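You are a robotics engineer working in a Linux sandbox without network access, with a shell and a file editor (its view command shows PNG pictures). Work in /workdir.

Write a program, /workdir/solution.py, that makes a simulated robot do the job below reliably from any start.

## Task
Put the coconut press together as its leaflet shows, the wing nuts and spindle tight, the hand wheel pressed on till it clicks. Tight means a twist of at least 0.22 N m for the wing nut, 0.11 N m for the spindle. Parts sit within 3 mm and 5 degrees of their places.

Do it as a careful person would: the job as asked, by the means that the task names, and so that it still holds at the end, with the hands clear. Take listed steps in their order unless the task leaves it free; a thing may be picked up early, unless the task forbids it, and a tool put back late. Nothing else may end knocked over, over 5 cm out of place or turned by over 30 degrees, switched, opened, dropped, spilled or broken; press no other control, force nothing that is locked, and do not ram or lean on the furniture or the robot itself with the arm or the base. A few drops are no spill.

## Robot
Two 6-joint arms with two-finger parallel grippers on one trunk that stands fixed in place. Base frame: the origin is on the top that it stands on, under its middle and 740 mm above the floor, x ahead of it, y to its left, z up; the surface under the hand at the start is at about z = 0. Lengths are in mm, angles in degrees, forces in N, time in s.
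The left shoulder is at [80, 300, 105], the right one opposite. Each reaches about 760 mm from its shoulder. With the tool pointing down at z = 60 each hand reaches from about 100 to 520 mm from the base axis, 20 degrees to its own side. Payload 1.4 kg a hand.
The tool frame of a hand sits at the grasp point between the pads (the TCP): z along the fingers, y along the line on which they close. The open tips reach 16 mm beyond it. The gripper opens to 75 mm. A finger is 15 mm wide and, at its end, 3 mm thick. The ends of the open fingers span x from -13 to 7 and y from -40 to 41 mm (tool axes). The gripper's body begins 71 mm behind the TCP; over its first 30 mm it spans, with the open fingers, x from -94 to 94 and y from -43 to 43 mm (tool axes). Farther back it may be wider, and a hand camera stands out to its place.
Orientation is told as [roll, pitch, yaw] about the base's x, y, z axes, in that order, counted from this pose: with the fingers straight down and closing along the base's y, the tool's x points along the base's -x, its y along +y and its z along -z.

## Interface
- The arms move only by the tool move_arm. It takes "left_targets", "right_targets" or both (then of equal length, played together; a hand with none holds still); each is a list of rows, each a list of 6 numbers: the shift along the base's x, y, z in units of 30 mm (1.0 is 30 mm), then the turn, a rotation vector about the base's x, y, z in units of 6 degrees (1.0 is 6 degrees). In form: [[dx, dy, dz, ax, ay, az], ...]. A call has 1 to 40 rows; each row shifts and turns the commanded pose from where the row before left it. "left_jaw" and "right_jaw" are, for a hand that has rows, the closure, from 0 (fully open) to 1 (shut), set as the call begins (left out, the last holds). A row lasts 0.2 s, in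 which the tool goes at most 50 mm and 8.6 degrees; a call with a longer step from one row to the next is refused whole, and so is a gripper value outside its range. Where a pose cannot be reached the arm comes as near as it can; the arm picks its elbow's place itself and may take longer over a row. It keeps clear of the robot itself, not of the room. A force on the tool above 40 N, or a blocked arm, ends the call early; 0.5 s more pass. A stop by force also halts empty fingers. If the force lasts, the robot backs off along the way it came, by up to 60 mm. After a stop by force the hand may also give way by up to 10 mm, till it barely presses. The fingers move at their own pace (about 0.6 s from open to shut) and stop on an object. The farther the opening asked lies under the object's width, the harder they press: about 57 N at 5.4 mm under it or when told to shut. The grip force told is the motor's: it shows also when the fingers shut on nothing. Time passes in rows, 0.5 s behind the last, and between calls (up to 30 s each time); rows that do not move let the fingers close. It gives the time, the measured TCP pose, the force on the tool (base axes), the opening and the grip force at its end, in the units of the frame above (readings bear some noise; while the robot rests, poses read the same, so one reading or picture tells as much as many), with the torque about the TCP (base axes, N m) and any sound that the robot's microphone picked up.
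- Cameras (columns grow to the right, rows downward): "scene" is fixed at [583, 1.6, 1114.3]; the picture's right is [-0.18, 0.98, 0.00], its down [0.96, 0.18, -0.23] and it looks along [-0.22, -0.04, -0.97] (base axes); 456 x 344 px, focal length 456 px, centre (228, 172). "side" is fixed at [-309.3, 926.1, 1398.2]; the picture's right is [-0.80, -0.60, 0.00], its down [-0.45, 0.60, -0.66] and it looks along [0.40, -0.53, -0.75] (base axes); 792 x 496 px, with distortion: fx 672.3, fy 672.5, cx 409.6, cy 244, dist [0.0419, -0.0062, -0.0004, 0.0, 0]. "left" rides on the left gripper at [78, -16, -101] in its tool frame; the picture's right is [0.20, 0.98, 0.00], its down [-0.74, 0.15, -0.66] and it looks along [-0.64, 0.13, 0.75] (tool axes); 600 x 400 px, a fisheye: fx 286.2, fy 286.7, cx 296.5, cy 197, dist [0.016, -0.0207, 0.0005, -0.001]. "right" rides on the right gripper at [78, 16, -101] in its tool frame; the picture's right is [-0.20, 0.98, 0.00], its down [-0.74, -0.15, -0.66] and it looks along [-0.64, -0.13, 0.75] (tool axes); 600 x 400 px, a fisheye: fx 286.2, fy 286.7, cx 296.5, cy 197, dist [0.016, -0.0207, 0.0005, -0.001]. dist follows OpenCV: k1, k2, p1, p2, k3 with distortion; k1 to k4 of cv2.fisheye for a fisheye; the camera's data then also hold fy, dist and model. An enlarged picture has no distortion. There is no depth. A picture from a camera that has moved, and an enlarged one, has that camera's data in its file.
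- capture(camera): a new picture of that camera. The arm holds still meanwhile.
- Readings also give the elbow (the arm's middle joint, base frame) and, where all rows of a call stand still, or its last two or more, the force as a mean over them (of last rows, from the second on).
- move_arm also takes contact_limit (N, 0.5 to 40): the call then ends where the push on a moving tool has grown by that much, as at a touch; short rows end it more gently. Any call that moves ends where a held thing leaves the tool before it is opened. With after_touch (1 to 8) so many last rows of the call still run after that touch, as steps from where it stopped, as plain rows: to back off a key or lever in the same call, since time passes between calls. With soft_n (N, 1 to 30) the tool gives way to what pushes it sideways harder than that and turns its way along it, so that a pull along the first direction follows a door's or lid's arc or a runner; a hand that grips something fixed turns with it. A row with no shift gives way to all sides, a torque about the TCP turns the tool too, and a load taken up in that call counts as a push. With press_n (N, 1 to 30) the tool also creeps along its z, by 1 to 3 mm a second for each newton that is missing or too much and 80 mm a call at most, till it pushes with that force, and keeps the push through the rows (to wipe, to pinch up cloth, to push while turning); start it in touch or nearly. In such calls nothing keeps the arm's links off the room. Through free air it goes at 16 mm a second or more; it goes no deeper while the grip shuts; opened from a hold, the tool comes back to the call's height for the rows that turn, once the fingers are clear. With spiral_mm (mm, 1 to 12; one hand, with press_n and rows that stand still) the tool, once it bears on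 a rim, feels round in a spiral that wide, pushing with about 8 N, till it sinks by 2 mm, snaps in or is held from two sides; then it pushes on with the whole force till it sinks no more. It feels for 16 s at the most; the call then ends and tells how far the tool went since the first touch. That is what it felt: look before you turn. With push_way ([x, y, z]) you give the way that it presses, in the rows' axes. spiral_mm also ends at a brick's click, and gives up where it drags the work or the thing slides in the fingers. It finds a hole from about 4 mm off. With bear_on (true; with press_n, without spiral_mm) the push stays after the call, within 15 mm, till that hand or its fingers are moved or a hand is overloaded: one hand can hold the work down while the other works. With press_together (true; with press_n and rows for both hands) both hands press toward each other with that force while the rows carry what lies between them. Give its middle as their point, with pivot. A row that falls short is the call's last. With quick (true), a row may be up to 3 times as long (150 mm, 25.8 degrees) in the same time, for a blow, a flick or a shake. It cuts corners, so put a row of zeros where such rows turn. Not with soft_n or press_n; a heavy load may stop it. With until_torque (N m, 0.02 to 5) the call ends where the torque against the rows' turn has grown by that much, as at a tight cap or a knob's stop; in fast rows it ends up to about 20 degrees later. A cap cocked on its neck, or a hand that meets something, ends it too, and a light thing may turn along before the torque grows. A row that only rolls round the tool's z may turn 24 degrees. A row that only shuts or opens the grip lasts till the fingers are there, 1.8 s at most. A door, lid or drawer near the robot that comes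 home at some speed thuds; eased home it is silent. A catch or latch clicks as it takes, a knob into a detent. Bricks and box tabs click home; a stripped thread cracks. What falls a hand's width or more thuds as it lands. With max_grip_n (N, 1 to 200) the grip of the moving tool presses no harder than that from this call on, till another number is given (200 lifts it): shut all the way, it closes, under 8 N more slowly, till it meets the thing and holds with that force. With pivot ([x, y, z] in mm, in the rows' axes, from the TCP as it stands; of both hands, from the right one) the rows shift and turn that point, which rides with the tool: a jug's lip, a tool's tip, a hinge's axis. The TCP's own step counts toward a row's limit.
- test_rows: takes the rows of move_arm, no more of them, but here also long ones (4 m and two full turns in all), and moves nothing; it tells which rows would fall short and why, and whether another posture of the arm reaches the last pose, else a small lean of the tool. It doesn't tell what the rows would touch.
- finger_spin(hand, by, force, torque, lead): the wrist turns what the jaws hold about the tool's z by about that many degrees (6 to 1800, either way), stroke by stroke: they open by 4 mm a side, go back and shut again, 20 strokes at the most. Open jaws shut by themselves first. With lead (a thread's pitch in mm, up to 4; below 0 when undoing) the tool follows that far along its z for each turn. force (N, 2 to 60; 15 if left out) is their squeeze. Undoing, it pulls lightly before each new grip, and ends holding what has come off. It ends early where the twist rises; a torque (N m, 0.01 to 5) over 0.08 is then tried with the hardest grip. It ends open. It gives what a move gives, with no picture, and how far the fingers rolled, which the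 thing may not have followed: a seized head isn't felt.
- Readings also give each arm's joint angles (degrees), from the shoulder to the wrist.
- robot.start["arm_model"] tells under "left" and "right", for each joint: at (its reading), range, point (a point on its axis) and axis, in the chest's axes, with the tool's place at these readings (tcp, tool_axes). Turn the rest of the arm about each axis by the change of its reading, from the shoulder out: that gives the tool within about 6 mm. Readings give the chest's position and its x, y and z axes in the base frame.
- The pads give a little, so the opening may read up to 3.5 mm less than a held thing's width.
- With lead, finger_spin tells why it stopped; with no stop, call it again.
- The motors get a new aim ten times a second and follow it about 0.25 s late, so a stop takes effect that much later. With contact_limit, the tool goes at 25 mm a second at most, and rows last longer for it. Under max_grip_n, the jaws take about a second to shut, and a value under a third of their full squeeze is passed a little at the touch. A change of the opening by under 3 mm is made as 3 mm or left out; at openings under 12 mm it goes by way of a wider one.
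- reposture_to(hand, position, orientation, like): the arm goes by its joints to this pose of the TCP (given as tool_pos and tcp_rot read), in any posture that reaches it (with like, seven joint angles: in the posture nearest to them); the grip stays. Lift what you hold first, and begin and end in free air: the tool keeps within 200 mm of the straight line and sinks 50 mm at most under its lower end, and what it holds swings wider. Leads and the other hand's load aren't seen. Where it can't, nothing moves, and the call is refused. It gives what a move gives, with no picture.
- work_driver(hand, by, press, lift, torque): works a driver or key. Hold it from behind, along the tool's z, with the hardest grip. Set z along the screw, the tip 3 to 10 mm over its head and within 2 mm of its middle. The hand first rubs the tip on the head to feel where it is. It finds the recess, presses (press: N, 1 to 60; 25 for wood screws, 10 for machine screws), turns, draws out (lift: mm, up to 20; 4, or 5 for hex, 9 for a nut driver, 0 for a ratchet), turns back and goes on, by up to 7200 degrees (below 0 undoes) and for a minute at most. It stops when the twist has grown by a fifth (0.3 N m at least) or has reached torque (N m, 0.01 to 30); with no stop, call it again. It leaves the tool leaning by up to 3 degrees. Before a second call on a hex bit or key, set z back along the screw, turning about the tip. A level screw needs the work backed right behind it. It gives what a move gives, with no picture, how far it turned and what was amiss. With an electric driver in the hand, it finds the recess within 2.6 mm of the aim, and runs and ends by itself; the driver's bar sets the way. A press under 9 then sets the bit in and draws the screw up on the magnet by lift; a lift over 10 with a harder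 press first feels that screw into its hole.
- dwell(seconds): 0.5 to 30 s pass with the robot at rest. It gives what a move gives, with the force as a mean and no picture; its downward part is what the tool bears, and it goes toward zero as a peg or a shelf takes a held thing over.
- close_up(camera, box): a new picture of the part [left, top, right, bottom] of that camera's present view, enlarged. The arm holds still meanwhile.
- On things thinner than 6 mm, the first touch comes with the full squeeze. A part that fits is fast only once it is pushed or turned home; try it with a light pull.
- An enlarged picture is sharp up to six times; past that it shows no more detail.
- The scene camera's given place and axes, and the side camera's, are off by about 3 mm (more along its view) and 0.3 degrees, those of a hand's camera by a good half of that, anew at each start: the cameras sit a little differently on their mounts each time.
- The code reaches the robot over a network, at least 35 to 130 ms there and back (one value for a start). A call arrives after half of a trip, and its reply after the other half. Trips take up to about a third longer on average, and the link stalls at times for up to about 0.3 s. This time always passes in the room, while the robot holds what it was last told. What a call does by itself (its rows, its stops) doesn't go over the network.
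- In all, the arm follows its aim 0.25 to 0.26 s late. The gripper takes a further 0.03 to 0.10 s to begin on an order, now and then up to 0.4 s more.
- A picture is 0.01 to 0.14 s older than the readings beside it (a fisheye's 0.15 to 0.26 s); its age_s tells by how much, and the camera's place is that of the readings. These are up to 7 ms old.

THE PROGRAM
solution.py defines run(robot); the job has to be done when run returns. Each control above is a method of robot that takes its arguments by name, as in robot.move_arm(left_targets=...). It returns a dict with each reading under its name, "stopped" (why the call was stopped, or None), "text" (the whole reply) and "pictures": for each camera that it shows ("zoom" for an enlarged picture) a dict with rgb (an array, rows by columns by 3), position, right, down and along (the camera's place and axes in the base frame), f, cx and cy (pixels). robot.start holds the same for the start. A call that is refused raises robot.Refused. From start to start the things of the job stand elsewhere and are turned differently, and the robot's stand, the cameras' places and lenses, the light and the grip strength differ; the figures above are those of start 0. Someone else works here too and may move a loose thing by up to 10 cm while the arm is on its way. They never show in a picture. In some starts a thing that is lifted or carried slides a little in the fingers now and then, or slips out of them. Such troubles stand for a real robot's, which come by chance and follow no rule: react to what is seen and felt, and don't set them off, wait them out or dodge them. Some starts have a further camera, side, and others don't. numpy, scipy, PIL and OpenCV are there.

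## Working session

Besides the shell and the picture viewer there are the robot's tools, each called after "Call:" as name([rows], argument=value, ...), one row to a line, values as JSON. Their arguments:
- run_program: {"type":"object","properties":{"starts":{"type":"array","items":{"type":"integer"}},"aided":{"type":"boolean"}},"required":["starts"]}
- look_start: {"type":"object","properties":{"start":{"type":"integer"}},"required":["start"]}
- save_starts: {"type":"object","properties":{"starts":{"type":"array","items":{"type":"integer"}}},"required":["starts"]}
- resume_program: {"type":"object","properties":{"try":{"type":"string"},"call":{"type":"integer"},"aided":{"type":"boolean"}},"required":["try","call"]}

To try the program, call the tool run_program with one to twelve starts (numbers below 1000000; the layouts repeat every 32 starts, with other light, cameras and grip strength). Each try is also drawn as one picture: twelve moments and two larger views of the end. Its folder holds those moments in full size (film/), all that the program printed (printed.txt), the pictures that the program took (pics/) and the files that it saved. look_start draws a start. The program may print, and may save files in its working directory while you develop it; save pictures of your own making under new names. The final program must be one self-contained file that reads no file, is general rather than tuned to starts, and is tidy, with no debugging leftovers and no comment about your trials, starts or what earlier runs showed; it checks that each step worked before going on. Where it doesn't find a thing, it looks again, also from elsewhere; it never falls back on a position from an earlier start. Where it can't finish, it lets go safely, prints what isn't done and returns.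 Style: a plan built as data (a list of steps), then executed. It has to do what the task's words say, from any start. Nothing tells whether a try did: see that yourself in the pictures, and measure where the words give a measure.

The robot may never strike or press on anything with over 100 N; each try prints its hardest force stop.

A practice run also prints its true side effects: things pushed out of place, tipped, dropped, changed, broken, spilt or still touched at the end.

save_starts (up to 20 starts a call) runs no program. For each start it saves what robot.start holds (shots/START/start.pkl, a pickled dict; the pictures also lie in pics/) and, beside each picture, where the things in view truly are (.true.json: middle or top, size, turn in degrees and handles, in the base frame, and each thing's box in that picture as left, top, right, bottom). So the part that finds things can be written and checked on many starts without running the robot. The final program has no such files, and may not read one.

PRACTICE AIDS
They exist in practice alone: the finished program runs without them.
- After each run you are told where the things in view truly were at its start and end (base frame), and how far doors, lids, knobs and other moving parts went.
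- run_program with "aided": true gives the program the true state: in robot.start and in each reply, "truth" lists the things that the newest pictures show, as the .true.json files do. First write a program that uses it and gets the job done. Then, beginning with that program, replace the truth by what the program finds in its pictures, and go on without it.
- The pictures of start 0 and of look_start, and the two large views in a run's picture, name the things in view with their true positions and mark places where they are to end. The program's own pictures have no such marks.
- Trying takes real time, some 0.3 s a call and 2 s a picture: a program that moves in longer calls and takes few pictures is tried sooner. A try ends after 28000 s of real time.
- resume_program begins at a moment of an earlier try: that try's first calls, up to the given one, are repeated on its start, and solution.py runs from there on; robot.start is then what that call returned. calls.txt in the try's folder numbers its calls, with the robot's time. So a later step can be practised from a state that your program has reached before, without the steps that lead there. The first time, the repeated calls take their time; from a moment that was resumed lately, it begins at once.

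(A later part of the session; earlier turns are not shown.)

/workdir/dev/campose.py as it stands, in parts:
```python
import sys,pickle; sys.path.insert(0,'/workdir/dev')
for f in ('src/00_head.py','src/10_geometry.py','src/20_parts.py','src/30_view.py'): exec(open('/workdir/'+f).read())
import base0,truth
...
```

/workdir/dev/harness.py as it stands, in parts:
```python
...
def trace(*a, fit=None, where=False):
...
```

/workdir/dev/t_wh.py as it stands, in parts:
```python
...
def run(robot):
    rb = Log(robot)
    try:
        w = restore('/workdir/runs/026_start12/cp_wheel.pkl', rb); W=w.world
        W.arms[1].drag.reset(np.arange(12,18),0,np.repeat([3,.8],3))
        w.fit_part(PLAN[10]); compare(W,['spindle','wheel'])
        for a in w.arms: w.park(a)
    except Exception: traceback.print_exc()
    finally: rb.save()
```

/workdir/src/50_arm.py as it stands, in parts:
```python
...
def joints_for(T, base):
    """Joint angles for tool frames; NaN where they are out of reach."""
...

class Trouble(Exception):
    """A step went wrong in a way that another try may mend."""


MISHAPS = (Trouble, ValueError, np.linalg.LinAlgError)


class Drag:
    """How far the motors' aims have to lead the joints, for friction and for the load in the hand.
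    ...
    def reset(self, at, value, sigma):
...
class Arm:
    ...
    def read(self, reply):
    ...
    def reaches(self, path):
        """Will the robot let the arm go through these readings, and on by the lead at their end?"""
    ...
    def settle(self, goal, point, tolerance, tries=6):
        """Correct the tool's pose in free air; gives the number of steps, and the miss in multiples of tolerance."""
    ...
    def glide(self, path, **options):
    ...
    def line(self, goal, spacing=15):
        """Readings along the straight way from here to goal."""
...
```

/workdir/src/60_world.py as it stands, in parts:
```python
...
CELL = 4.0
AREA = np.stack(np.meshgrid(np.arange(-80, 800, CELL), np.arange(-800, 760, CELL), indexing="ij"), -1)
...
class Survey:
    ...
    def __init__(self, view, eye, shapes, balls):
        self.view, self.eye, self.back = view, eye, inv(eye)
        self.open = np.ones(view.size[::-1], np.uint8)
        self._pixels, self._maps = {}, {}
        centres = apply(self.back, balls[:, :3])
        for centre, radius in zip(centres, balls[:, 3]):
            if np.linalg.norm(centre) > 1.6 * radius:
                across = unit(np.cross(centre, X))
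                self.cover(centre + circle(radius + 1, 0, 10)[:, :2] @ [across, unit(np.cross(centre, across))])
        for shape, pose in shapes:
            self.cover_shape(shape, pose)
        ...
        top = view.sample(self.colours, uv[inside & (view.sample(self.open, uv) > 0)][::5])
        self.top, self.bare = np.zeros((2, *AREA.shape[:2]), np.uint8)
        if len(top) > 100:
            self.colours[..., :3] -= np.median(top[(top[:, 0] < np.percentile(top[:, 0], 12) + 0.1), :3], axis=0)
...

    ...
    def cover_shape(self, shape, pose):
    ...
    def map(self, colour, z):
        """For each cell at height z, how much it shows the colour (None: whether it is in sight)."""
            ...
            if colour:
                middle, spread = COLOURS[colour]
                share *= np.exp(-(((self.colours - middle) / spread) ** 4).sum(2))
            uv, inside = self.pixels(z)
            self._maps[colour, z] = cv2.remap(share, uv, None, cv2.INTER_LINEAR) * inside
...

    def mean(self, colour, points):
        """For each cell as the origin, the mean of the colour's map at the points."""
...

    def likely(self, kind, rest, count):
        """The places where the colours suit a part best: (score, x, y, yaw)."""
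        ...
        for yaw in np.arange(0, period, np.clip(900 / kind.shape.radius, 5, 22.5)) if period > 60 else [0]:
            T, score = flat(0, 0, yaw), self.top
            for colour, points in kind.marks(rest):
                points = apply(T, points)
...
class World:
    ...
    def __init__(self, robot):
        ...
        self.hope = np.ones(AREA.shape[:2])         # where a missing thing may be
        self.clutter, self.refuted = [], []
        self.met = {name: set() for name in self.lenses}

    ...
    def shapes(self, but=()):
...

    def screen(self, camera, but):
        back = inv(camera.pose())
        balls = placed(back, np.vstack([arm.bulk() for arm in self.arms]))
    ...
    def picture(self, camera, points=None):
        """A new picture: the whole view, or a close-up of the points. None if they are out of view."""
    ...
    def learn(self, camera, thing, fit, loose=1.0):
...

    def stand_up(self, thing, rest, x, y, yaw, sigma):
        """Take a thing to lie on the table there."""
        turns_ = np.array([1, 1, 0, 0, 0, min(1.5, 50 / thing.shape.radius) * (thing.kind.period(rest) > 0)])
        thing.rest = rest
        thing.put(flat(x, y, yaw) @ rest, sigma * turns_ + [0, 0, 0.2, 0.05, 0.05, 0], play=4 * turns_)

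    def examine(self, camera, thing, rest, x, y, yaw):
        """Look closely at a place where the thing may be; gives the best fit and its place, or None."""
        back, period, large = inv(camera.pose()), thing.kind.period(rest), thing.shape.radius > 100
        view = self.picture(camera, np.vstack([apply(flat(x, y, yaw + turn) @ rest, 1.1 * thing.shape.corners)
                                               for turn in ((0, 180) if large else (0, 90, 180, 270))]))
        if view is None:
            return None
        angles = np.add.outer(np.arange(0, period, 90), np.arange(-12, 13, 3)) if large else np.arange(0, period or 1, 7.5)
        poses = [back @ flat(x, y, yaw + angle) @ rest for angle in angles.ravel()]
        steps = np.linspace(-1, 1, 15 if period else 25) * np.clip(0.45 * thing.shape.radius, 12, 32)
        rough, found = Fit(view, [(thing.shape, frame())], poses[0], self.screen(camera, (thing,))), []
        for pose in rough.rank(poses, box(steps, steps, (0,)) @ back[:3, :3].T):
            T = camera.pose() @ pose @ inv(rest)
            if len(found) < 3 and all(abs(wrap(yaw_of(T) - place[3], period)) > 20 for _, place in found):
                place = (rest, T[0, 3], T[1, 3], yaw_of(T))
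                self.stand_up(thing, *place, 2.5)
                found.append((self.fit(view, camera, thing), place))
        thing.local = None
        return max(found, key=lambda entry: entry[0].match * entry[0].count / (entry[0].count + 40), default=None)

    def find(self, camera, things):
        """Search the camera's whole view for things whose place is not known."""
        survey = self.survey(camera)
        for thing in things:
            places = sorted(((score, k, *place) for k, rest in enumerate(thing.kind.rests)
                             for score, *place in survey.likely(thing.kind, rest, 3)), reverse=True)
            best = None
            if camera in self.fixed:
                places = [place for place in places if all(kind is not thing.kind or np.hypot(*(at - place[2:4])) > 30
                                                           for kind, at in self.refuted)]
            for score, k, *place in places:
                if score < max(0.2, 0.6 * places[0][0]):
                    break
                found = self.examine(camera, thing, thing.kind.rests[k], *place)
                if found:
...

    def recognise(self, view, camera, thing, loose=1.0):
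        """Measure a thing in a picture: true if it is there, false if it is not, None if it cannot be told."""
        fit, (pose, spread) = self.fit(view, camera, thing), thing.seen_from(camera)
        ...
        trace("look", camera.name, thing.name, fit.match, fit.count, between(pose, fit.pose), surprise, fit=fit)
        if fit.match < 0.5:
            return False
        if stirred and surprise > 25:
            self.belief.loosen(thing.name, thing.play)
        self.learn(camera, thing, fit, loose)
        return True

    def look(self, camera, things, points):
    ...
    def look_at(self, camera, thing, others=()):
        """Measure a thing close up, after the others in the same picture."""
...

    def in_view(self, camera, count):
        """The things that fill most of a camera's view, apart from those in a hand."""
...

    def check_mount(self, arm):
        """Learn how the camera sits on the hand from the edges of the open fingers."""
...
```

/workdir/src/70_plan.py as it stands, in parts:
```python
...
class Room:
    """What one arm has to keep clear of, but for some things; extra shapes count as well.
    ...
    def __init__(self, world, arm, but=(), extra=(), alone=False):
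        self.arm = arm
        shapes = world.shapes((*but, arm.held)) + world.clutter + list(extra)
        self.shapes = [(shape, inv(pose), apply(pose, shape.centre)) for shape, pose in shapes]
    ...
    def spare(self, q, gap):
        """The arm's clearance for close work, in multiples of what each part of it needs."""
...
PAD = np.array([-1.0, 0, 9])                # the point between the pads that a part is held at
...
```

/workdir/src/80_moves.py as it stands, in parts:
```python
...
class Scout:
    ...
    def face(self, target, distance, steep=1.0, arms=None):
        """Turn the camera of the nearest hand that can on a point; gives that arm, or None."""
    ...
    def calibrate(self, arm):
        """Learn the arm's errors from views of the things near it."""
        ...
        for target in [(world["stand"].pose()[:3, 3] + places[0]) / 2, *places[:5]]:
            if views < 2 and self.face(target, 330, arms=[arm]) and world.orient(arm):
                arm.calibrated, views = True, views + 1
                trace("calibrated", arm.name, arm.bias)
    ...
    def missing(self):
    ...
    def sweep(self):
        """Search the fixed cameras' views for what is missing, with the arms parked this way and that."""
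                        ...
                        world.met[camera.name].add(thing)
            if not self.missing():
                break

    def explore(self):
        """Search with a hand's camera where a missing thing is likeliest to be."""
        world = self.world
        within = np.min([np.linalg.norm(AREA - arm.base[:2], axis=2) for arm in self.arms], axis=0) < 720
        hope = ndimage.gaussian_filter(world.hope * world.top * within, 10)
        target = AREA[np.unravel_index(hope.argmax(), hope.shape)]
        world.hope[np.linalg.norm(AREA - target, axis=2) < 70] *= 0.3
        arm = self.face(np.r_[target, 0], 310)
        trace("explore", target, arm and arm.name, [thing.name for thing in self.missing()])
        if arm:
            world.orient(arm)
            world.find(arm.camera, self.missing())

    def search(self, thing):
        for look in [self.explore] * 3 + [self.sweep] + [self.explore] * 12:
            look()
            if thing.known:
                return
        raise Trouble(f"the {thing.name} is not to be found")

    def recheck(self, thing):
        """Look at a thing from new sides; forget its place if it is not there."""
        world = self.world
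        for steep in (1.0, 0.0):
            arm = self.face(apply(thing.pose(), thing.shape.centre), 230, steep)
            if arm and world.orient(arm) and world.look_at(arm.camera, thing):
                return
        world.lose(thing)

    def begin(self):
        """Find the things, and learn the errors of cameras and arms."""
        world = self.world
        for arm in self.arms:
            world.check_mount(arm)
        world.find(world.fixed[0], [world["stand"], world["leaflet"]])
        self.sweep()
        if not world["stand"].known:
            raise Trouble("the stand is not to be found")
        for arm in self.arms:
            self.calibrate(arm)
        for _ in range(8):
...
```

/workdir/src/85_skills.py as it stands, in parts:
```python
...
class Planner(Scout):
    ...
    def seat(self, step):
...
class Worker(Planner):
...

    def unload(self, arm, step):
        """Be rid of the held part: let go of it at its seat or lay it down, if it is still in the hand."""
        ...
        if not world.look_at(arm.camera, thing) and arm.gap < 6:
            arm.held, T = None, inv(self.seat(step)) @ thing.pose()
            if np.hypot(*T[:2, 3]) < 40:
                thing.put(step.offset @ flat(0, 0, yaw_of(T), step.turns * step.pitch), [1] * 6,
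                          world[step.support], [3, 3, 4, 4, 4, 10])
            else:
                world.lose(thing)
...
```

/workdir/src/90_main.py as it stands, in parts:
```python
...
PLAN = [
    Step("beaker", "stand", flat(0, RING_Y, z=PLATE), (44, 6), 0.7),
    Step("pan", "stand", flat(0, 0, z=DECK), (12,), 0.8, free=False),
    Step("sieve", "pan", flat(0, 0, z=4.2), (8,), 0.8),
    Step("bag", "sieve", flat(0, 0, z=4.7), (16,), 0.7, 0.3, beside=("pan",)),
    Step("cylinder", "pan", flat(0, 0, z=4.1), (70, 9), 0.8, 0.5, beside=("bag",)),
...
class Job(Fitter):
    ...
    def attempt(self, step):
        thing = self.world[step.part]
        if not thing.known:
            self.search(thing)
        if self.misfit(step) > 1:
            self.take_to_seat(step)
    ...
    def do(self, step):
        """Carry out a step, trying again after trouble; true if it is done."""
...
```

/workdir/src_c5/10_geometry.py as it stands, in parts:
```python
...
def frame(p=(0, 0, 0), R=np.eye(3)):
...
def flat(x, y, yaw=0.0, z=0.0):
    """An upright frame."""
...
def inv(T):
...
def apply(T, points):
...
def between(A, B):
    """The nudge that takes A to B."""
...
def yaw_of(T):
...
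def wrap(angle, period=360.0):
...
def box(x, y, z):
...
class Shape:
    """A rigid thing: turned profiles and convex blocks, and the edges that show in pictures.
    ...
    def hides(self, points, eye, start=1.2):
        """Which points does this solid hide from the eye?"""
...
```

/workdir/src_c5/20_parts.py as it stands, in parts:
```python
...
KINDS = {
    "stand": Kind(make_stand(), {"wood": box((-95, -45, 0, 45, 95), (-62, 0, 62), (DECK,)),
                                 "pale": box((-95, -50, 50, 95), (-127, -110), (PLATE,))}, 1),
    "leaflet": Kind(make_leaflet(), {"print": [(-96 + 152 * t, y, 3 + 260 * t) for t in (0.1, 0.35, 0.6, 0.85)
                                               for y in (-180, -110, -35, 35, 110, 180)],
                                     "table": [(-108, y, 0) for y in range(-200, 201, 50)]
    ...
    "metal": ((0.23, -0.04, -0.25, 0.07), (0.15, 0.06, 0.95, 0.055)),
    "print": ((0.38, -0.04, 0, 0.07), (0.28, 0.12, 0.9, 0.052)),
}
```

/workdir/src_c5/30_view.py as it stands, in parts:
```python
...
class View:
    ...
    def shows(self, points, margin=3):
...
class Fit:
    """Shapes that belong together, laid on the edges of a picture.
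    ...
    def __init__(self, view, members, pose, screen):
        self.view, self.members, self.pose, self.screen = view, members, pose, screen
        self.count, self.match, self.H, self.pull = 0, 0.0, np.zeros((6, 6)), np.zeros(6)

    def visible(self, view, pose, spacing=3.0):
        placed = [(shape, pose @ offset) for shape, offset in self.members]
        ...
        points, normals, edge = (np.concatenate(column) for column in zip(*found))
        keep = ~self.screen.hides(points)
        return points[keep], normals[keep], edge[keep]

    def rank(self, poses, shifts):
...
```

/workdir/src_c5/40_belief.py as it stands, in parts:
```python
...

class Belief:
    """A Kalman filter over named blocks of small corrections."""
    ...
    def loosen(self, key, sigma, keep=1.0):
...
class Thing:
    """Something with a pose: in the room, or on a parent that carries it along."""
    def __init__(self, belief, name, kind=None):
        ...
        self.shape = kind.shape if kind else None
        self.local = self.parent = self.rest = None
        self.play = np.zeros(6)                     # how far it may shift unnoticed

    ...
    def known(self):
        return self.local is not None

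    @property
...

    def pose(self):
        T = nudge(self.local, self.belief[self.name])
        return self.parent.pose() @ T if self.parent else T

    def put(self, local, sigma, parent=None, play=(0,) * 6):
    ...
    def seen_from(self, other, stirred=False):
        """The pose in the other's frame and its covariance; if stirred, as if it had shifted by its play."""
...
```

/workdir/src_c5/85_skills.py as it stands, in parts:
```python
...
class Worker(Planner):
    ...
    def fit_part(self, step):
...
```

View /tmp/m.png

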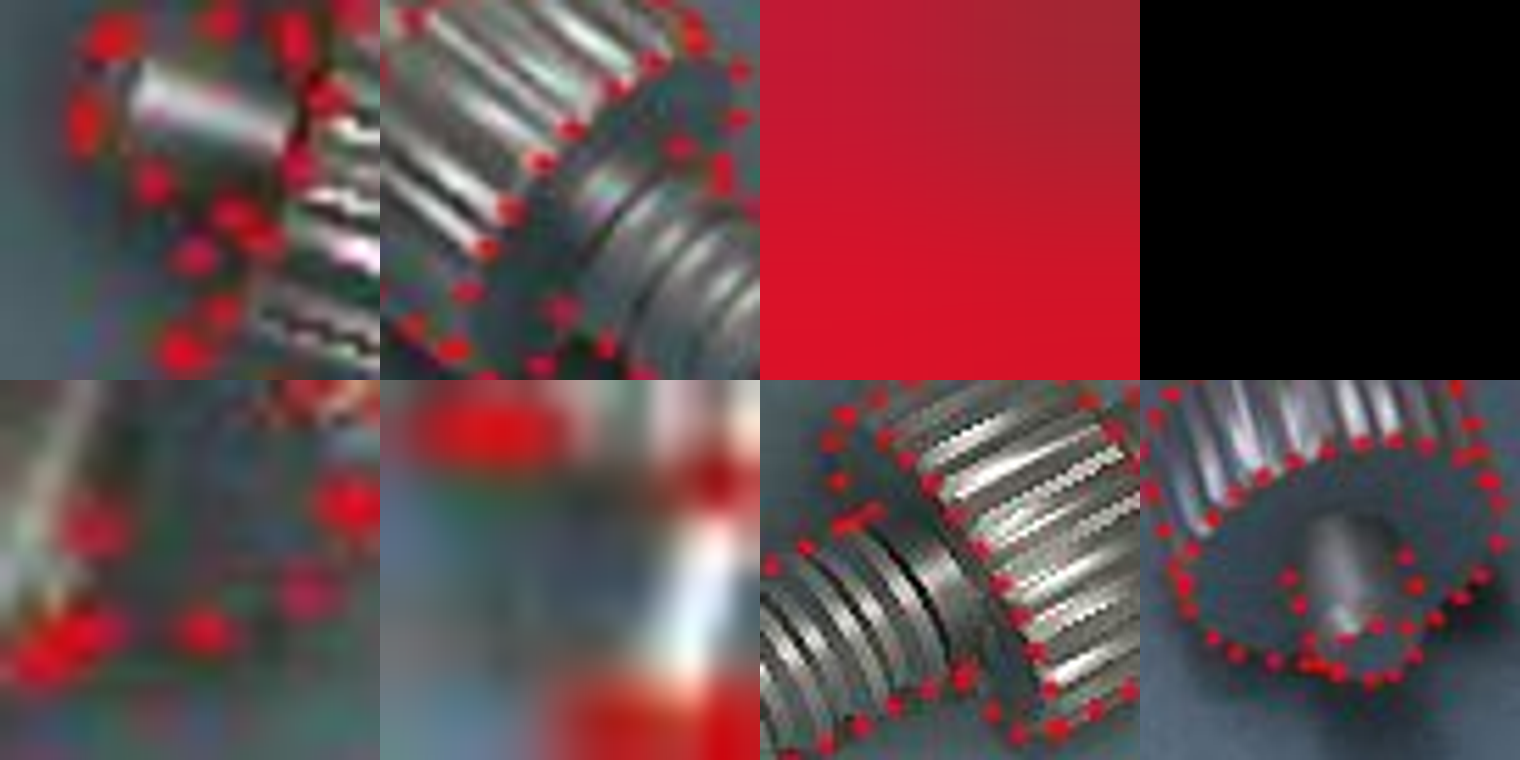

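```bash
cd /workdir && python3 - <<'E'
def sub(f,a,b,n=1):
    s=open(f).read(); assert s.count(a)>=1,(f,a); open(f,'w').write(s.replace(a,b) if n==0 else s.replace(a,b,n))
def block(f,a,b,new):
    s=open(f).read(); i=s.index(a); j=s.index(b,i) if b else len(s); open(f,'w').write(s[:i]+new+s[j:])
f='src/30_view.py'
sub(f,"        self.count, self.match, self.H, self.pull = 0, 0.0, np.zeros((6, 6)), np.zeros(6)\n",
"        self.count, self.match, self.H, self.pull = 0, 0.0, np.zeros((6, 6)), np.zeros(6)\n        self.share = 0.0                            # how much of the first shape is in sight\n")
sub(f,"        keep = ~self.screen.hides(points)\n        return points[keep]","        keep = ~self.screen.hides(points)\n        self.share = keep.sum() / max(len(keep), 1) * view.shows(apply(pose, self.members[0][0].corners), 0).mean()\n        return points[keep]")
f='src/40_belief.py'
sub(f,"        self.local = self.parent = self.rest = None\n","        self.local = self.parent = None\n        self.sure = False                           # whether a hand's camera has seen it where it is\n")
sub(f,"        return self.local is not None\n","        return self.local is not None and getattr(self.parent, \"known\", True)\n")
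f='src/60_world.py'
sub(f,'''                share *= np.exp(-(((self.colours - middle) / spread) ** 4).sum(2))
''','''                like = np.exp(-(((self.colours - middle) / spread) ** 4).sum(2))
                share *= np.maximum(like, 0.8 * (colour in GLOSSY) * (self.view.rgb.min(2) > 225))
''')
sub('src/20_parts.py','''    "print": ((0.38, -0.04, 0, 0.07), (0.28, 0.12, 0.9, 0.052)),
}''','''    "print": ((0.38, -0.04, 0, 0.07), (0.28, 0.12, 0.9, 0.052)),
}
GLOSSY = ("pale", "cream")                  # these may glare white''')
sub(f,"        self.top, self.bare = np.zeros((2, *AREA.shape[:2]), np.uint8)\n        self.hope","        self.top, self.bare, self.warm = np.zeros((3, *AREA.shape[:2]), np.uint8)\n        self.hope")
sub(f,"        self.clutter, self.refuted = [], []\n","        self.clutter, self.refuted, self.ghosts = [], [], {}\n")
block(f,"    def screen(self","        back = inv","""    def obstacles(self, but=()):
        \"\"\"The shapes, and also the clutter and the last places of lost things.\"\"\"
        return self.shapes(but) + self.clutter + [ghost for thing, ghost in self.ghosts.items() if not thing.known]

    def screen(self, camera, but):
""")
block(f,"    def stand_up(","    def recognise(",'''    def stand_up(self, thing, rest, x, y, yaw, sigma):
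        """Take a thing to lie on the table there."""
        turns_ = np.array([1, 1, 0, 0, 0, min(1.5, 50 / thing.shape.radius) * (thing.kind.period(rest) > 0)])
        thing.put(flat(x, y, yaw) @ rest, sigma * turns_ + [0, 0, 0.2, 0.05, 0.05, 0], play=4 * turns_)

    def examine(self, camera, kind, rest, x, y, yaw):
        """Look closely at a place where a part may lie; gives the best fit and its place, or None."""
        back, period, large = inv(camera.pose()), kind.period(rest), kind.shape.radius > 100
        view = self.picture(camera, np.vstack([apply(flat(x, y, yaw + turn) @ rest, 1.1 * kind.shape.corners)
                                               for turn in ((0, 180) if large else (0, 90, 180, 270))]))
        if view is None:
            return None
        angles = np.add.outer(np.arange(0, period, 90), np.arange(-12, 13, 3)) if large else np.arange(0, period or 1, 7.5)
        poses = [back @ flat(x, y, yaw + angle) @ rest for angle in angles.ravel()]
        steps = np.linspace(-1, 1, 15 if period else 25) * np.clip(0.45 * kind.shape.radius, 12, 32)
        rough, found = Fit(view, [(kind.shape, frame())], poses[0], self.screen(camera, ())), []
        probe = Thing(self.belief, "probe", kind)
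        for pose in rough.rank(poses, box(steps, steps, (0,)) @ back[:3, :3].T):
            T = camera.pose() @ pose @ inv(rest)
            if len(found) < 3 and all(abs(wrap(yaw_of(T) - place[3], period)) > 20 for _, place in found):
                place = (rest, T[0, 3], T[1, 3], yaw_of(T))
                self.stand_up(probe, *place, 2.5)
                found.append((self.fit(view, camera, probe), place))
        fit, place = max(found, key=lambda entry: entry[0].match * entry[0].count / (entry[0].count + 40), default=(0, 0))
        trace("examine", camera.name, [k for k in KINDS if KINDS[k] is kind][0], fit and fit.match, fit and fit.share, fit and fit.count, place and place[1:], fit=fit or None)
        return (fit, place) if fit and fit.match > 0.55 and fit.share > (0.4 if large else 0.6) else None

    def adopt(self, camera, thing, fit, place):
        self.stand_up(thing, *place, 25)
        self.learn(camera, thing, fit)
        self.met[camera.name].add(thing)
        thing.sure = False

    def find(self, camera, things):
        """Search the camera's whole view for things whose place is not known."""
        survey, fixed = self.survey(camera), camera in self.fixed
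        near = np.linalg.norm(AREA - camera.pose()[:2, 3], axis=2) < (2000 if fixed else 330)
        for thing in things:
            places = sorted(((score, k, *place) for k, rest in enumerate(thing.kind.rests)
                             for score, *place in survey.likely(thing.kind, rest, 3, near)), reverse=True)
            places = [place for place in places if place[0] > max(0.2, 0.6 * places[0][0]) and not any(
                fixed and kind is thing.kind and np.hypot(*(at - place[2:4])) < 30 for kind, at in self.refuted)]
            found = [(score, self.examine(camera, thing.kind, thing.kind.rests[k], *at)) for score, k, *at in places]
            merit, best = max(((score * best[0].match ** 2, best) for score, best in found if best),
                              key=lambda entry: entry[0], default=(0, None))
            trace("find", camera.name, thing.name, merit, [place[0] for place in places])
            if merit > 0.17:
                self.adopt(camera, thing, *best)
                survey.cover_shape(thing.shape, thing.pose())
        seen = near * survey.map(None, 0)
        self.hope = np.minimum(self.hope, 1 - 0.7 * seen) if fixed else self.hope * (1 - 0.85 * seen)
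        self.bare |= survey.bare * near
        if fixed:
            self.top |= survey.top
            if self["stand"].known:
                self.warm |= sum(survey.map(colour, 16.0) for colour in ("wood", "brass", "red")) > 0.4

    def note_clutter(self):
        """Take large wooden or painted things that are not of the job as mounds in the way."""
        warm = ndimage.binary_closing(self.warm, iterations=3) & (self.bare == 0) & (self.top > 0)
        labels, count = ndimage.label(ndimage.binary_opening(warm, iterations=3))
        self.clutter = []
        for k in range(1, count + 1):
            depth = ndimage.distance_transform_edt(ndimage.binary_fill_holes(labels == k)) * CELL
            if (depth > 0).sum() > 700 and depth.max() > 30:
                tiers = [(AREA[depth > inset], z) for inset, z in ((0, 0), (0, 30), (20, 90))]
                hull = [(x, y, z) for cells, z in tiers for x, y in cells[ConvexHull(cells).vertices]]
                self.clutter.append((Shape([], [hull]), frame()))
                trace("clutter", np.min(hull, 0), np.max(hull, 0))

    def lose(self, thing):
        """Forget a thing's place; it is likeliest to be near there."""
        at = apply(thing.pose(), thing.shape.centre)[:2]
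        self.refuted.append((thing.kind, at))
        self.hope = np.maximum(self.hope, 0.1 + np.exp(-(np.linalg.norm(AREA - at, axis=2) / 130) ** 2))
        self.ghosts.pop(thing, None)
        if thing.sure and thing.parent is None:
            self.ghosts[thing] = (thing.shape, thing.pose())
        trace("lose", thing.name, at)
        thing.local = thing.parent = None

    def confirm(self, camera, thing):
        """Check that a thing lies on the table as thought: true, false, or None if it cannot be told.

        If it does not, it gets the place near by where it is seen, or is lost.
        """
        match = self.look_at(camera, thing)
        if match is None:
            return None
        if match < 0.8:
            T, local, thing.local = thing.pose(), thing.local, None
            at = apply(T, thing.shape.centre * Z)[:2]
            found = [self.examine(camera, thing.kind, rest, *at, yaw_of(T)) for rest in thing.kind.rests]
            best, thing.local = max(filter(None, found), key=lambda entry: entry[0].match, default=None), local
            if best and best[0].match > match + 0.1:
                self.adopt(camera, thing, *best)
                return False
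            if not match:
                self.lose(thing)
                return False
        thing.sure = True
        return True

''')
sub(f,'''    def likely(self, kind, rest, count):''','''    def likely(self, kind, rest, count, within):''')
sub(f,"            T, score = flat(0, 0, yaw), self.top\n","            T, score = flat(0, 0, yaw), self.top * within\n")
sub(f,'''        """Measure a thing in a picture: true if it is there, false if it is not, None if it cannot be told."""''',
'''        """Measure a thing in a picture; gives how well it matches, zero if it is not there, None if it is hidden."""''')
sub(f,'''        if fit.match < 0.5:
            return False
        if stirred and surprise > 25:
            self.belief.loosen(thing.name, thing.play)
        self.learn(camera, thing, fit, loose)
        return True
''','''        if fit.match < 0.5:
            return 0.0 if fit.share > 0.3 else None
        if stirred and surprise > 25:
            self.belief.loosen(thing.name, thing.play)
        self.learn(camera, thing, fit, loose)
        return fit.match
''')
block(f,"    def in_view(","    def check_mount(",'''    def in_view(self, camera):
        """The things in a camera's view, apart from those in a hand, from the largest in it to the smallest."""
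        lens, back, sizes = self.lenses[camera.name], inv(camera.pose()), []
        for thing in self.things.values():
            if thing.known and thing.name != "leaflet" and not isinstance(thing.parent, Arm):
                points = apply(back @ thing.pose(), thing.shape.corners)
                shown = lens.shows(points, 20).mean()
                sizes.append((shown * thing.shape.radius / np.linalg.norm(points.mean(0)), thing.name))
        return [self[name] for size, name in sorted(sizes, reverse=True) if size > 0.055]

    def orient(self, arm):
        """Learn where the hand truly is from all that its camera sees, and check on that; true if it worked."""
        view, things, doubted = self.picture(arm.camera), self.in_view(arm.camera), []
        if things and not arm.calibrated:
            fit = self.fit(view, arm.camera, things[0], things[1:7])
            trace("orient", arm.name, fit.match, fit.count, between(things[0].seen_from(arm.camera)[0], fit.pose), fit=fit)
            if fit.match < 0.45 or fit.count < 100:
                return False
            self.learn(arm.camera, things[0], fit, 10)
        for rank, thing in enumerate(things):
            if rank < 4 or thing.parent is None:
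                fit = self.fit(view, arm.camera, thing)
                trace("around", arm.name, thing.name, fit.match, fit.share, fit.count, between(thing.seen_from(arm.camera)[0], fit.pose), fit=fit)
                if fit.match > 0.55 and fit.count > 30:
                    self.learn(arm.camera, thing, fit, 2)
                if thing.parent is None and fit.share > 0.7 and (fit.match < 0.5 or not thing.sure):
                    doubted.append(thing)
        for thing in doubted if arm.calibrated else ():
            self.confirm(arm.camera, thing)
        return bool(things)

''')
sub('src/70_plan.py',"shapes = world.shapes((*but, arm.held)) + world.clutter + list(extra)","shapes = world.obstacles((*but, arm.held)) + list(extra)")
f='src/80_moves.py'
sub(f,'''            if not self.missing():
                break

''','''            if not self.missing():
                break
        world.note_clutter()

''')
block(f,"    def explore(self)",None,'''    def explore(self):
        """Search with a hand's camera where a missing thing is likeliest to be; false if all has been searched."""
        world = self.world
        within = np.min([np.linalg.norm(AREA - arm.base[:2], axis=2) for arm in self.arms], axis=0) < 720
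        hope = ndimage.gaussian_filter(world.hope * (world.top & ~world.warm) * within, 10)
        if hope.max() < 0.02:
            return False
        target = AREA[np.unravel_index(hope.argmax(), hope.shape)]
        world.hope[np.linalg.norm(AREA - target, axis=2) < 70] *= 0.3
        arm = self.face(np.r_[target, 0], 310)
        trace("explore", target, hope.max(), arm and arm.name, [thing.name for thing in self.missing()])
        if arm:
            world.orient(arm)
            world.find(arm.camera, self.missing())
        return True

    def recheck(self, thing):
        """Look at a thing from new sides; forget its place if it is not there."""
        world, loose = self.world, thing.parent is None
        thing.sure = False
        for steep in (1.0, 0.0, -0.3):
            arm = self.face(apply(thing.pose(), thing.shape.centre), 250, steep)
            if arm:
                world.orient(arm)
                if loose and (not thing.known or thing.sure or world.confirm(arm.camera, thing) is not None):
                    return
                if not loose and world.look_at(arm.camera, thing):
                    return
        world.lose(thing)

    def take_stock(self, looks=10):
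        """See each loose thing with a hand's camera, and search for those that are missing."""
        for _ in range(looks):
            unsure = [thing for thing in self.world.things.values()
                      if thing.known and thing.parent is None and not thing.sure and thing.name != "leaflet"]
            if unsure:
                self.recheck(unsure[-1])
            elif not (self.missing() and self.explore()):
                break

    def search(self, thing):
        """Search the whole table anew."""
        self.world.hope = np.maximum(self.world.hope, 0.3)
        self.sweep()
        self.take_stock(20)

    def begin(self):
        """Find the things, and learn the errors of cameras and arms."""
        world = self.world
        for arm in self.arms:
            world.check_mount(arm)
        world.find(world.fixed[0], [world["stand"], world["leaflet"]])
        self.sweep()
        if not world["stand"].known:
            raise Trouble("the stand is not to be found")
        for arm in self.arms:
            self.calibrate(arm)
        self.take_stock(16)
''')
sub(f,"    def search(self, thing):","    def search(self):")
f='src/85_skills.py'
block(f,"        world.orient(arm)\n        for lift in (high - 20, 0):","        world.look_at(arm.camera, thing)\n        if arm.settle",'''        missing, lay = self.missing(), thing.local
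        world.orient(arm)
        if self.missing() != missing or not (world.look_at if thing.parent else world.confirm)(arm.camera, thing) \\
                or thing.local is not lay:
            raise Trouble(f"things are not as they were at the {thing.name}")
        if not (Room(world, arm, (thing,)).spare(joints_for(tool(0), arm.base), arm.opening) > 0.4
                and arm.reaches(arm.line(tool(-1)))):
            raise Trouble(f"the hand cannot get to the {thing.name} this way")
        arm.glide(arm.line(tool(high - 20)), pace=10)
        if world.look_at(arm.camera, thing) == 0:
            raise Trouble(f"the {thing.name} is not where it was")
        arm.settle(tool(high - 20), PAD, [3, 3, 6, 3, 3, 3], 3)
        arm.glide(arm.line(tool(0)), pace=10)
''')
sub(f,'''            arm.held, T = None, inv(self.seat(step)) @ thing.pose()
            if np.hypot(*T[:2, 3]) < 40:
                thing.put(step.offset @ flat(0, 0, yaw_of(T), step.turns * step.pitch), [1] * 6,
                          world[step.support], [3, 3, 4, 4, 4, 10])
''','''            arm.held, T = None, inv(self.seat(step)) @ thing.pose()
            if np.hypot(*T[:2, 3]) < 40:
                self.suppose_seated(step, yaw_of(T))
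''')
sub(f,'''    def unload(self''','''    def suppose_seated(self, step, yaw=0.0):
        self.world[step.part].put(step.offset @ flat(0, 0, yaw, step.turns * step.pitch), [1] * 6,
                                  self.world[step.support], [3, 3, 4, 4, 4, 30 if step.free else 5])

    def unload(self''')
sub(f,"        if thing.known:\n            self.recheck(thing)","        if thing.known and thing.parent:\n            self.recheck(thing)\n        thing.sure = False")
sub('src/90_main.py','''        if not thing.known:
            self.search(thing)
''','''        self.take_stock()
        if not thing.known:
            self.search()
        if not thing.known:
            self.suppose_seated(step)
            raise Trouble(f"the {thing.name} is not on the table")
''')
E
sed -n 110,214p src/10_geometry.py | grep -n "self.centre\|self.radius\|self.corners\|self.skin\|def "; dev/mk.sh dev/t_plan.py "STEPS=[]"
```

```text
8:        self.corners = corners[ConvexHull(corners).vertices]
10:        self.centre = (self.low + self.high) / 2
11:        self.radius = np.linalg.norm(corners - self.centre, axis=1).max()
13:    def _sample(self, number, chain, before, after):
25:    def skin(self):
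29:        skin = np.vstack([self.corners, self.points[::6]] + rims)
33:    def sections(self):
36:    def _section(self, profile):
46:    def distance(self, points):
59:    def outline(self, eye):
75:    def hides(self, points, eye, start=1.2):
81:        near = np.linalg.norm(np.cross(self.centre - points, way), axis=1) < self.radius + 1
```

```bash
cd /workdir && python3 - <<'E'
def sub(f,a,b,n=1):
    s=open(f).read(); assert s.count(a)>=1,(f,a); open(f,'w').write(s.replace(a,b) if n==0 else s.replace(a,b,n))
t='''class Trouble(Exception):
    """A step went wrong in a way that another try may mend."""


MISHAPS = (Trouble, ValueError, np.linalg.LinAlgError)


'''
sub('src/50_arm.py',t,'')
sub('src/40_belief.py','class Belief:',t+'class Belief:')
sub('src/40_belief.py','''    def pose(self):
''','''    def pose(self):
        if self.local is None:
            raise Trouble(f"the {self.name} is lost")
''')
sub('src/60_world.py','''                self.lose(thing)
                return False
''','''                self.lose(thing)
                for other in (camera, *self.fixed):
                    if not thing.known:
                        self.find(other, [thing])
                if not thing.known and thing.name == "stand":
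                    thing.local = local
                return False
''')
s=open('dev/t_wh.py').read()
s=s.replace("W.arms[1].drag.reset(np.arange(12,18),0,np.repeat([3,.8],3))","""W.arms[1].drag.reset(np.arange(12,18),0,np.repeat([3,.8],3))
        w.__class__=Job; W.bare,W.warm=W.top*0,W.top*0; W.hope=W.top*0.; W.refuted,W.ghosts=[],{}
        for a in w.arms: a.barred=[]; a.opening=75
        for t in W.things.values(): t.sure=True
        w.sweep()""").replace("w.fit_part(PLAN[10])","print(w.do(PLAN[10]))")
open('dev/t_wh.py','w').write(s)
E
dev/mk.sh dev/t_wh.py; grep CHECKPOINT runs/026_start12/trace.txt
```

```text
896 1524 CHECKPOINT wheel 896
```

Call:
resume_program(try="026_start12", call=896, aided=true)

```text
start 12: the program ran to its end; ended at 2980 s after 749 calls; force stops 2, the hardest at 46 N; side effects: cp wheel on the floor; picture: runs/029_start12/film.png
truly, at the start (base frame, mm): press stand middle [238.0, 5.0, 91.0], turned -3.0 degrees; drip pan middle [269.0, 226.0, 10.0], turned -102.0 degrees; sieve disc middle [230.0, 384.0, 11.0], turned -109.0 degrees; pulp bag middle [505.0, 365.0, 33.0], turned -60.0 degrees; press cylinder middle [437.0, 177.0, 44.0], turned -81.0 degrees; piston middle [169.0, -189.0, 23.0], turned -147.0 degrees; crossbar middle [545.0, -327.0, 11.0], turned 44.0 degrees; enamel beaker middle [376.0, -223.0, 19.0], turned 37.0 degrees; wing nut middle [375.0, -309.0, 12.0], turned 103.0 degrees; wing nut middle [284.0, -222.0, 12.0], turned -120.0 degrees; spindle middle [394.0, -411.0, 12.0], turned 131.0 degrees; hand wheel middle [185.0, -314.0, 13.0], turned 179.0 degrees; spindle block middle [260.0, -310.0, 14.0], turned 90.0 degrees; locking peg middle [460.0, 525.0, 46.0],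 turned 90.0 degrees; cross divider middle [290.0, 516.0, 35.0], turned 0.0 degrees; locking peg middle [460.0, 575.0, 46.0], turned 90.0 degrees
truly, at the end (base frame, mm): press stand middle [232.0, 15.0, 91.0], turned -8.0 degrees; drip pan middle [234.0, 24.0, 62.0], turned -8.0 degrees; press cylinder middle [237.0, 40.0, 100.0], turned -178.0 degrees; piston middle [237.0, 39.0, 130.0], turned -139.0 degrees; crossbar middle [236.0, 41.0, 167.0], turned -9.0 degrees; enamel beaker middle [220.0, -62.0, 27.0], turned 88.0 degrees; wing nut middle [147.0, 54.0, 180.0], turned -66.0 degrees; wing nut middle [325.0, 28.0, 180.0], turned -116.0 degrees; spindle middle [236.0, 41.0, 193.0], turned -99.0 degrees; cross divider middle [290.0, 516.0, 35.0], turned 0.0 degrees; end wall middle [290.0, 558.0, 35.0], turned 0.0 degrees; cross divider middle [290.0, 600.0, 35.0], turned 0.0 degrees; cross divider middle [290.0, 642.0, 35.0], turned 0.0 degrees; locking peg middle [460.0, 525.0, 46.0], turned 90.0 degrees; locking peg middle [460.0, 575.0, 46.0], turned 90.0 degrees; short slat holder middle [290.0, 600.0, 19.0], turned -90.0 degrees
truly, parts that move: floor fan vanes turns from 0 (shut) to 180 (open) degrees: 0 at the start, 0 to 0 on the way, 0 at the end
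 -0.05]\nright_finger_gap: 52.0\nright_grip_force: 54.4\nright_joint angles: [67.5, 5.6, 0.0, 73.2, 68.7, 107.7, 33.9]\nright_elbow: [77.9, -258.0, 368.0]\nright joints allow a turn about the tool's z of: [80.0, -160.0]\nchest position: [0.0, 0.2, 105.0]\nchest axes: [[1.0, 0.0001, 0.0], [-0.0001, 1.0, 0.0], [0.0, 0.0, 1.0]]\nstops so far: 1\nstopped in row 6 (right hand): the arm was blocked; the commanded pose is now the measured one", 'time': 1638.2, 'chest position': [0.0, 0.2, 105.0], 'chest axes': [[1.0, 0.0001, 0.0], [-0.0001, 1.0, 0.0], [0.0, 0.0, 1.0]], 'stops so far': 1, 'stopped in row 6 (right hand)': 'the arm was blocked; the commanded pose is now the measured one'}
wheel: the wheel does not sit right
{'stopped': 'stopped in row 4 (left hand): the force on the tool passed its limit at 46 N (the readings are from after the stop); the commanded pose is now the measured one', 'text': "time: 1716.5\nleft_tool_pos: [262.0, 38.7, 246.8]\nleft_tcp_rot: [2.2, -33.6, -116.6]\nleft_force: [6.2, -4.5, 9.7]\nleft_ft_torque: [0.13, 0.1, -0.02]\nleft_finger_gap: 51.8\nleft_grip_force: 53.8\nleft_joint angles: [43.4, 9.4, 0.0, 66.9, 90.4, 58.8, -68.8]\nleft_elbow: [106.0, 255.9, 364.9]\nright_tool_pos: [367.4, -297.3, 419.4]\nright_tcp_rot: [173.6, -63.3, -171.5]\nright_force: [0.2, -0.6, 0.1]\nright_ft_torque: [0.01, 0.01, 0.02]\nright_finger_gap: 67.0\nright_grip_force: 0.1\nright_joint angles: [-1.4, -46.4, 0.0, 135.3, -25.5, 87.6, 4.4]\nright_elbow: [-110.9, -295.9, 287.0]\nleft joints allow a turn about the tool's z of: [0.0, 0.0]\nchest position: [0.0, 0.1, 105.0]\nchest axes: [[1.0, 0.0, 0.0], [0.0, 1.0, 0.0], [0.0, 0.0, 1.0]]\nstops so far: 3, the hardest at 46 N\nstopped in row 4 (left hand): the force on the tool passed its limit at 46 N (the readings are from after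 the stop); the commanded pose is now the measured one", 'time': 1716.5, 'chest position': [0.0, 0.1, 105.0], 'chest axes': [[1.0, 0.0, 0.0], [0.0, 1.0, 0.0], [0.0, 0.0, 1.0]], 'stops so far': '3, the hardest at 46 N', 'stopped in row 4 (left hand)': 'the force on the tool passed its limit at 46 N (the readings are from after the stop); the commanded pose is now the measured one'}
wheel: the wheel does not sit right
wheel: the wheel is not on the table
wheel: the wheel is not on the table
wheel: the wheel is not on the table
wheel: the wheel is not on the table
False
{'move_arm': (264, 893), 'capture': (229, 206), 'close_up': (253, 227), 'test_rows': (3, 1)} real 1508 cpu 159 sim 2980.3
```

```bash
cd /workdir && grep -v -e ' look ' -e ' around ' -e examine -e ' settle [01]' -e ' find ' runs/029_start12/trace.txt | head -64 | cut -c1-330
```

```text
900 1530 clutter [176.00 480.00 0.00] [492.00 676.00 90.00]
900 1530 choose wheel None right 2.73 48.50 20.00 [400.00 -308.00 0.00]
909 1546 gripped wheel 52.00 54.80
911 1548 hold wheel 52.00 55.00 [0.09 1.07 -0.31 0.04 -0.13 0.09]
915 1559 hold wheel 52.00 55.00 [0.01 1.07 -0.22 0.10 -0.14 0.04]
917 1562 hold wheel 52.00 54.30 [-0.06 1.08 -0.17 0.14 -0.27 0.06]
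918 1564 down -2.50 5.08 [5.79 0.69 0.29] [1.51 3.62]
919 1564 hold wheel 52.00 55.30 [-0.06 1.09 -0.14 0.15 -0.29 0.09]
919 1564 TROUBLE wheel the wheel does not go down set_down:2006 < carry_out:2028 < take_to_seat:2039 < attempt:2259 < do:2271
925 1578 hold wheel 52.00 55.00 [-0.05 1.10 -0.18 0.05 -0.40 0.07]
927 1580 hold wheel 52.00 54.60 [-0.04 1.10 -0.21 -0.03 -0.37 0.07]
928 1582 down -2.50 0.36 [0.02 1.21 5.25] [1.33 -1.45]
929 1582 hold wheel 52.00 54.90 [-0.03 1.10 -0.23 -0.09 -0.34 0.09]
934 1585 placed wheel [0.85 0.98 0.95] [1.75 -0.69 0.71] 0.23 in stand [141.76 -290.34 0.29]
937 1587 choose wheel spindle right 3.12 48.50 40.00 [236.33 30.33 219.88]
946 1599 gripped wheel 52.00 55.50
948 1601 hold wheel 52.00 55.30 [0.35 1.37 -0.72 -0.00 0.05 0.55]
951 1606 hold wheel 52.00 55.30 [0.46 1.33 -0.86 0.16 0.04 0.57]
954 1606 relative wheel [-0.64 2.96 28.76] 1.05 sd [0.28 0.19 0.20 0.20 0.21 4.72]
956 1609 hold wheel 52.00 54.90 [0.04 1.33 -0.27 -0.10 0.02 0.19]
959 1609 relative wheel [-0.38 1.85 13.87] 0.74 sd [0.19 0.17 0.19 0.20 0.19 3.95]
961 1612 hold wheel 52.00 54.90 [0.14 1.35 -0.38 -0.07 -0.00 0.21]
964 1612 relative wheel [0.39 -0.01 15.01] 0.50 sd [0.13 0.15 0.17 0.19 0.18 3.63]
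964 1612 CHECKPOINT over wheel 964
966 1616 X down 8 rel [0.19 0.15 9.68] lean 1.00 F [0.95 -1.59 1.16] T [0.10 0.00 0.12] aim-q [0.69 1.57 0.11 1.48 2.58 2.11] true [239.00 32.00 243.00] -116.00 1 None | []
968 1618 X down 3 rel [-0.34 -0.46 2.32] lean 0.76 F [1.15 -0.87 2.55] T [0.08 0.04 0.13] aim-q [0.68 1.39 0.54 1.40 2.48 2.02] true [239.00 32.00 236.00] -117.00 1 None | []
970 1620 X push 5 rel [-0.53 -0.65 0.96] lean 1.31 F [0.44 -5.18 -3.30] T [0.07 -0.05 0.14] aim-q [0.61 1.80 -0.38 4.79 1.23 1.69] true [239.00 31.00 235.00] -119.00 1 None | []
972 1622 X push 10 rel [-0.39 -0.63 0.47] lean 1.23 F [1.57 -2.08 3.07] T [0.14 -0.12 0.13] aim-q [0.54 2.60 1.23 7.94 0.18 1.26] true [239.00 31.00 234.00] -119.00 1 None | []
974 1624 X push 15 rel [-1.44 -1.44 1.16] lean 0.91 F [1.01 -2.35 6.29] T [0.14 -0.16 0.07] aim-q [0.56 3.65 2.10 12.10 -0.83 1.06] true [239.00 31.00 234.00] -119.00 1 None | []
976 1627 X push 20 rel [-1.65 -1.83 0.74] lean 0.19 F [0.01 -1.62 10.71] T [0.12 -0.26 0.04] aim-q [0.04 4.63 3.17 15.35 -2.62 1.01] true [239.00 32.00 234.00] -119.00 2 None | []
977 1629 SOUND heard snap
978 1629 X push 25 rel [-1.42 -1.09 0.12] lean 0.87 F [0.12 0.31 14.34] T [0.10 -0.50 0.10] aim-q [-0.05 5.22 4.34 18.64 -3.24 1.87] true [239.00 32.00 233.00] -120.00 0 None | ['heard: snap']
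980 1631 X push 30 rel [-1.66 -1.35 0.39] lean 1.27 F [-0.08 -0.79 16.53] T [0.18 -0.49 0.08] aim-q [-0.35 6.28 4.95 19.75 -4.45 1.49] true [239.00 32.00 233.00] -120.00 0 None | []
982 1634 X push 35 rel [-1.91 -1.13 0.18] lean 1.28 F [-3.62 -2.89 20.54] T [0.07 -0.59 -0.06] aim-q [-0.71 8.02 5.47 19.35 -5.54 0.77] true [239.00 32.00 233.00] -120.00 0 None | []
984 1636 X push 40 rel [-1.85 -1.11 0.21] lean 1.26 F [-4.64 -5.01 23.31] T [0.00 -0.66 -0.19] aim-q [-0.86 9.16 6.37 18.98 -6.20 0.47] true [239.00 32.00 233.00] -120.00 0 None | []
985 1638 stopped stopped in row 6 (right hand): the arm was blocked; the commanded pose is now the measured one
986 1638 X push 45 rel [-6.54 -6.18 4.46] lean 5.64 F [-5.44 -7.11 26.75] T [-0.01 -0.14 -0.05] aim-q [0.00 0.00 0.00 0.00 0.00 0.00] true [239.00 32.00 233.00] -120.00 0 stopped in row 6 (right hand): the arm was blocked; the commanded pose is now the measured one | ['stops so far: 1', 'stopped in row 6 (right hand): the arm wa
988 1640 X ease rel [-5.11 -3.95 3.17] lean 6.51 F [-4.40 -10.30 -6.00] T [0.79 -0.28 0.07] aim-q [-0.65 1.53 -2.15 0.15 0.10 0.46] true [239.00 32.00 233.00] -121.00 0 None | ['stops so far: 1']
990 1647 X pull rel [-4.40 -3.79 2.48] lean 7.16 F [-17.90 -25.13 -18.41] T [1.15 -2.14 -0.24] aim-q [-1.59 3.05 -5.64 -0.07 0.27 5.04] true [238.00 37.00 233.00] -125.00 0 None | ['stops so far: 1']
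991 1650 stopped stopped in row 10 (right hand): the force on the tool passed its limit at 40 N (the readings are from after the stop); the commanded pose is now the measured one
993 1652 X released rel [-6.64 0.06 3.53] lean 7.32 F [1.34 3.58 3.73] T [-0.07 0.02 0.11] aim-q [0.00 0.09 -0.87 -0.13 0.03 0.03] true [237.00 42.00 233.00] -124.00 0 None | ['stops so far: 2, the hardest at 40 N']
993 1652 TROUBLE wheel the wheel does not sit right attempt:2261 < do:2271
1000 1668 choose wheel spindle left 3.07 48.50 50.00 [241.57 39.20 218.24]
1009 1679 gripped wheel 52.00 54.70
1011 1681 hold wheel 52.00 54.60 [-0.00 -0.40 -0.32 -0.04 -5.40 -0.47]
1012 1686 SOUND heard pop
1014 1686 hold wheel 52.00 54.60 [-1.70 -0.14 2.13 0.89 -11.42 0.74]
1017 1686 relative wheel [2.21 -2.37 35.09] 8.56 sd [1.00 0.94 0.84 0.35 0.36 4.19]
1019 1689 hold wheel 52.00 55.20 [-1.69 -0.17 2.07 0.92 -11.39 0.75]
1022 1689 relative wheel [-0.32 -1.77 15.95] 6.95 sd [0.96 0.93 0.89 0.33 0.31 4.17]
1028 1697 settle 6 [-0.81 1.00 -0.94 0.11 -0.33 -1.20]
1029 1697 hold wheel 52.00 54.60 [-1.67 -0.19 2.00 0.85 -11.39 0.69]
1032 1697 relative wheel [-0.39 -1.46 15.96] 7.51 sd [0.95 0.93 0.90 0.32 0.30 4.16]
1034 1699 hold wheel 52.00 55.10 [-1.64 -0.20 1.95 0.79 -11.37 0.66]
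1037 1699 relative wheel [-0.91 -1.26 15.76] 7.39 sd [0.94 0.93 0.90 0.32 0.30 4.15]
1037 1699 CHECKPOINT over wheel 1037
1039 1702 X down 8 rel [3.26 5.09 12.18] lean 6.42 F [4.08 -3.47 7.13] T [0.18 0.13 0.09] aim-q [0.11 -1.00 1.26 -1.57 0.77 0.71] true [245.00 39.00 243.00] -173.00 7 None | ['stops so far: 2, the hardest at 40 N']
1041 1705 X down 3 rel [4.05 3.78 12.53] lean 2.12 F [5.14 -1.30 8.24] T [0.08 0.17 0.02] aim-q [-0.79 -0.52 1.57 -0.90 -0.55 0.49] true [242.00 37.00 244.00] -176.00 2 None | ['stops so far: 2, the hardest at 40 N']
1043 1707 X push 5 rel [4.08 3.93 12.30] lean 1.78 F [-1.48 2.98 -3.12] T [-0.18 -0.07 -0.09] aim-q [-0.78 1.39 -0.59 4.42 -1.36 -1.28] true [242.00 38.00 244.00] -176.00 2 None | ['stops so far: 2, the hardest at 40 N']
1045 1710 X push 10 rel [-0.31 5.24 13.47] lean 1.96 F [-0.33 1.03 2.18] T [-0.22 -0.07 -0.05] aim-q [-0.44 1.85 0.91 7.06 -1.80 -1.03] true [242.00 38.00 244.00] -175.00 2 None | ['stops so far: 2, the hardest at 40 N']
1047 1712 X push 15 rel [6.02 5.73 12.63] lean 2.91 F [-8.92 5.07 5.89] T [-0.11 0.00 0.06] aim-q [0.66 3.56 0.72 -2.84 -3.85 2.86] true [243.00 33.00 244.00] 156.00 3 None | ['stops so far: 2, the hardest at 40 N']
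1049 1715 X push 20 rel [4.95 7.12 12.75] lean 2.32 F [-4.35 0.30 15.82] T [0.00 0.18 0.04] aim-q [0.74 3.30 2.75 -2.81 -6.52 2.48] true [243.00 33.00 244.00] 156.00 2 None | ['stops so far: 2, the hardest at 40 N']
1050 1716 stopped stopped in row 4 (left hand): the force on the tool passed its limit at 46 N (the readings are from after the stop); the commanded pose is now the measured one
1051 1716 X push 25 rel [10.76 20.59 1.21] lean 2.08 F [6.20 -4.50 9.70] T [0.13 0.10 -0.02] aim-q [0.00 0.00 0.00 0.00 0.00 0.00] true [257.00 32.00 233.00] 153.00 3 stopped in row 4 (left hand): the force on the tool passed its limit at 46 N (the readings are from after the stop); the commanded pose is now the measured one | [
```

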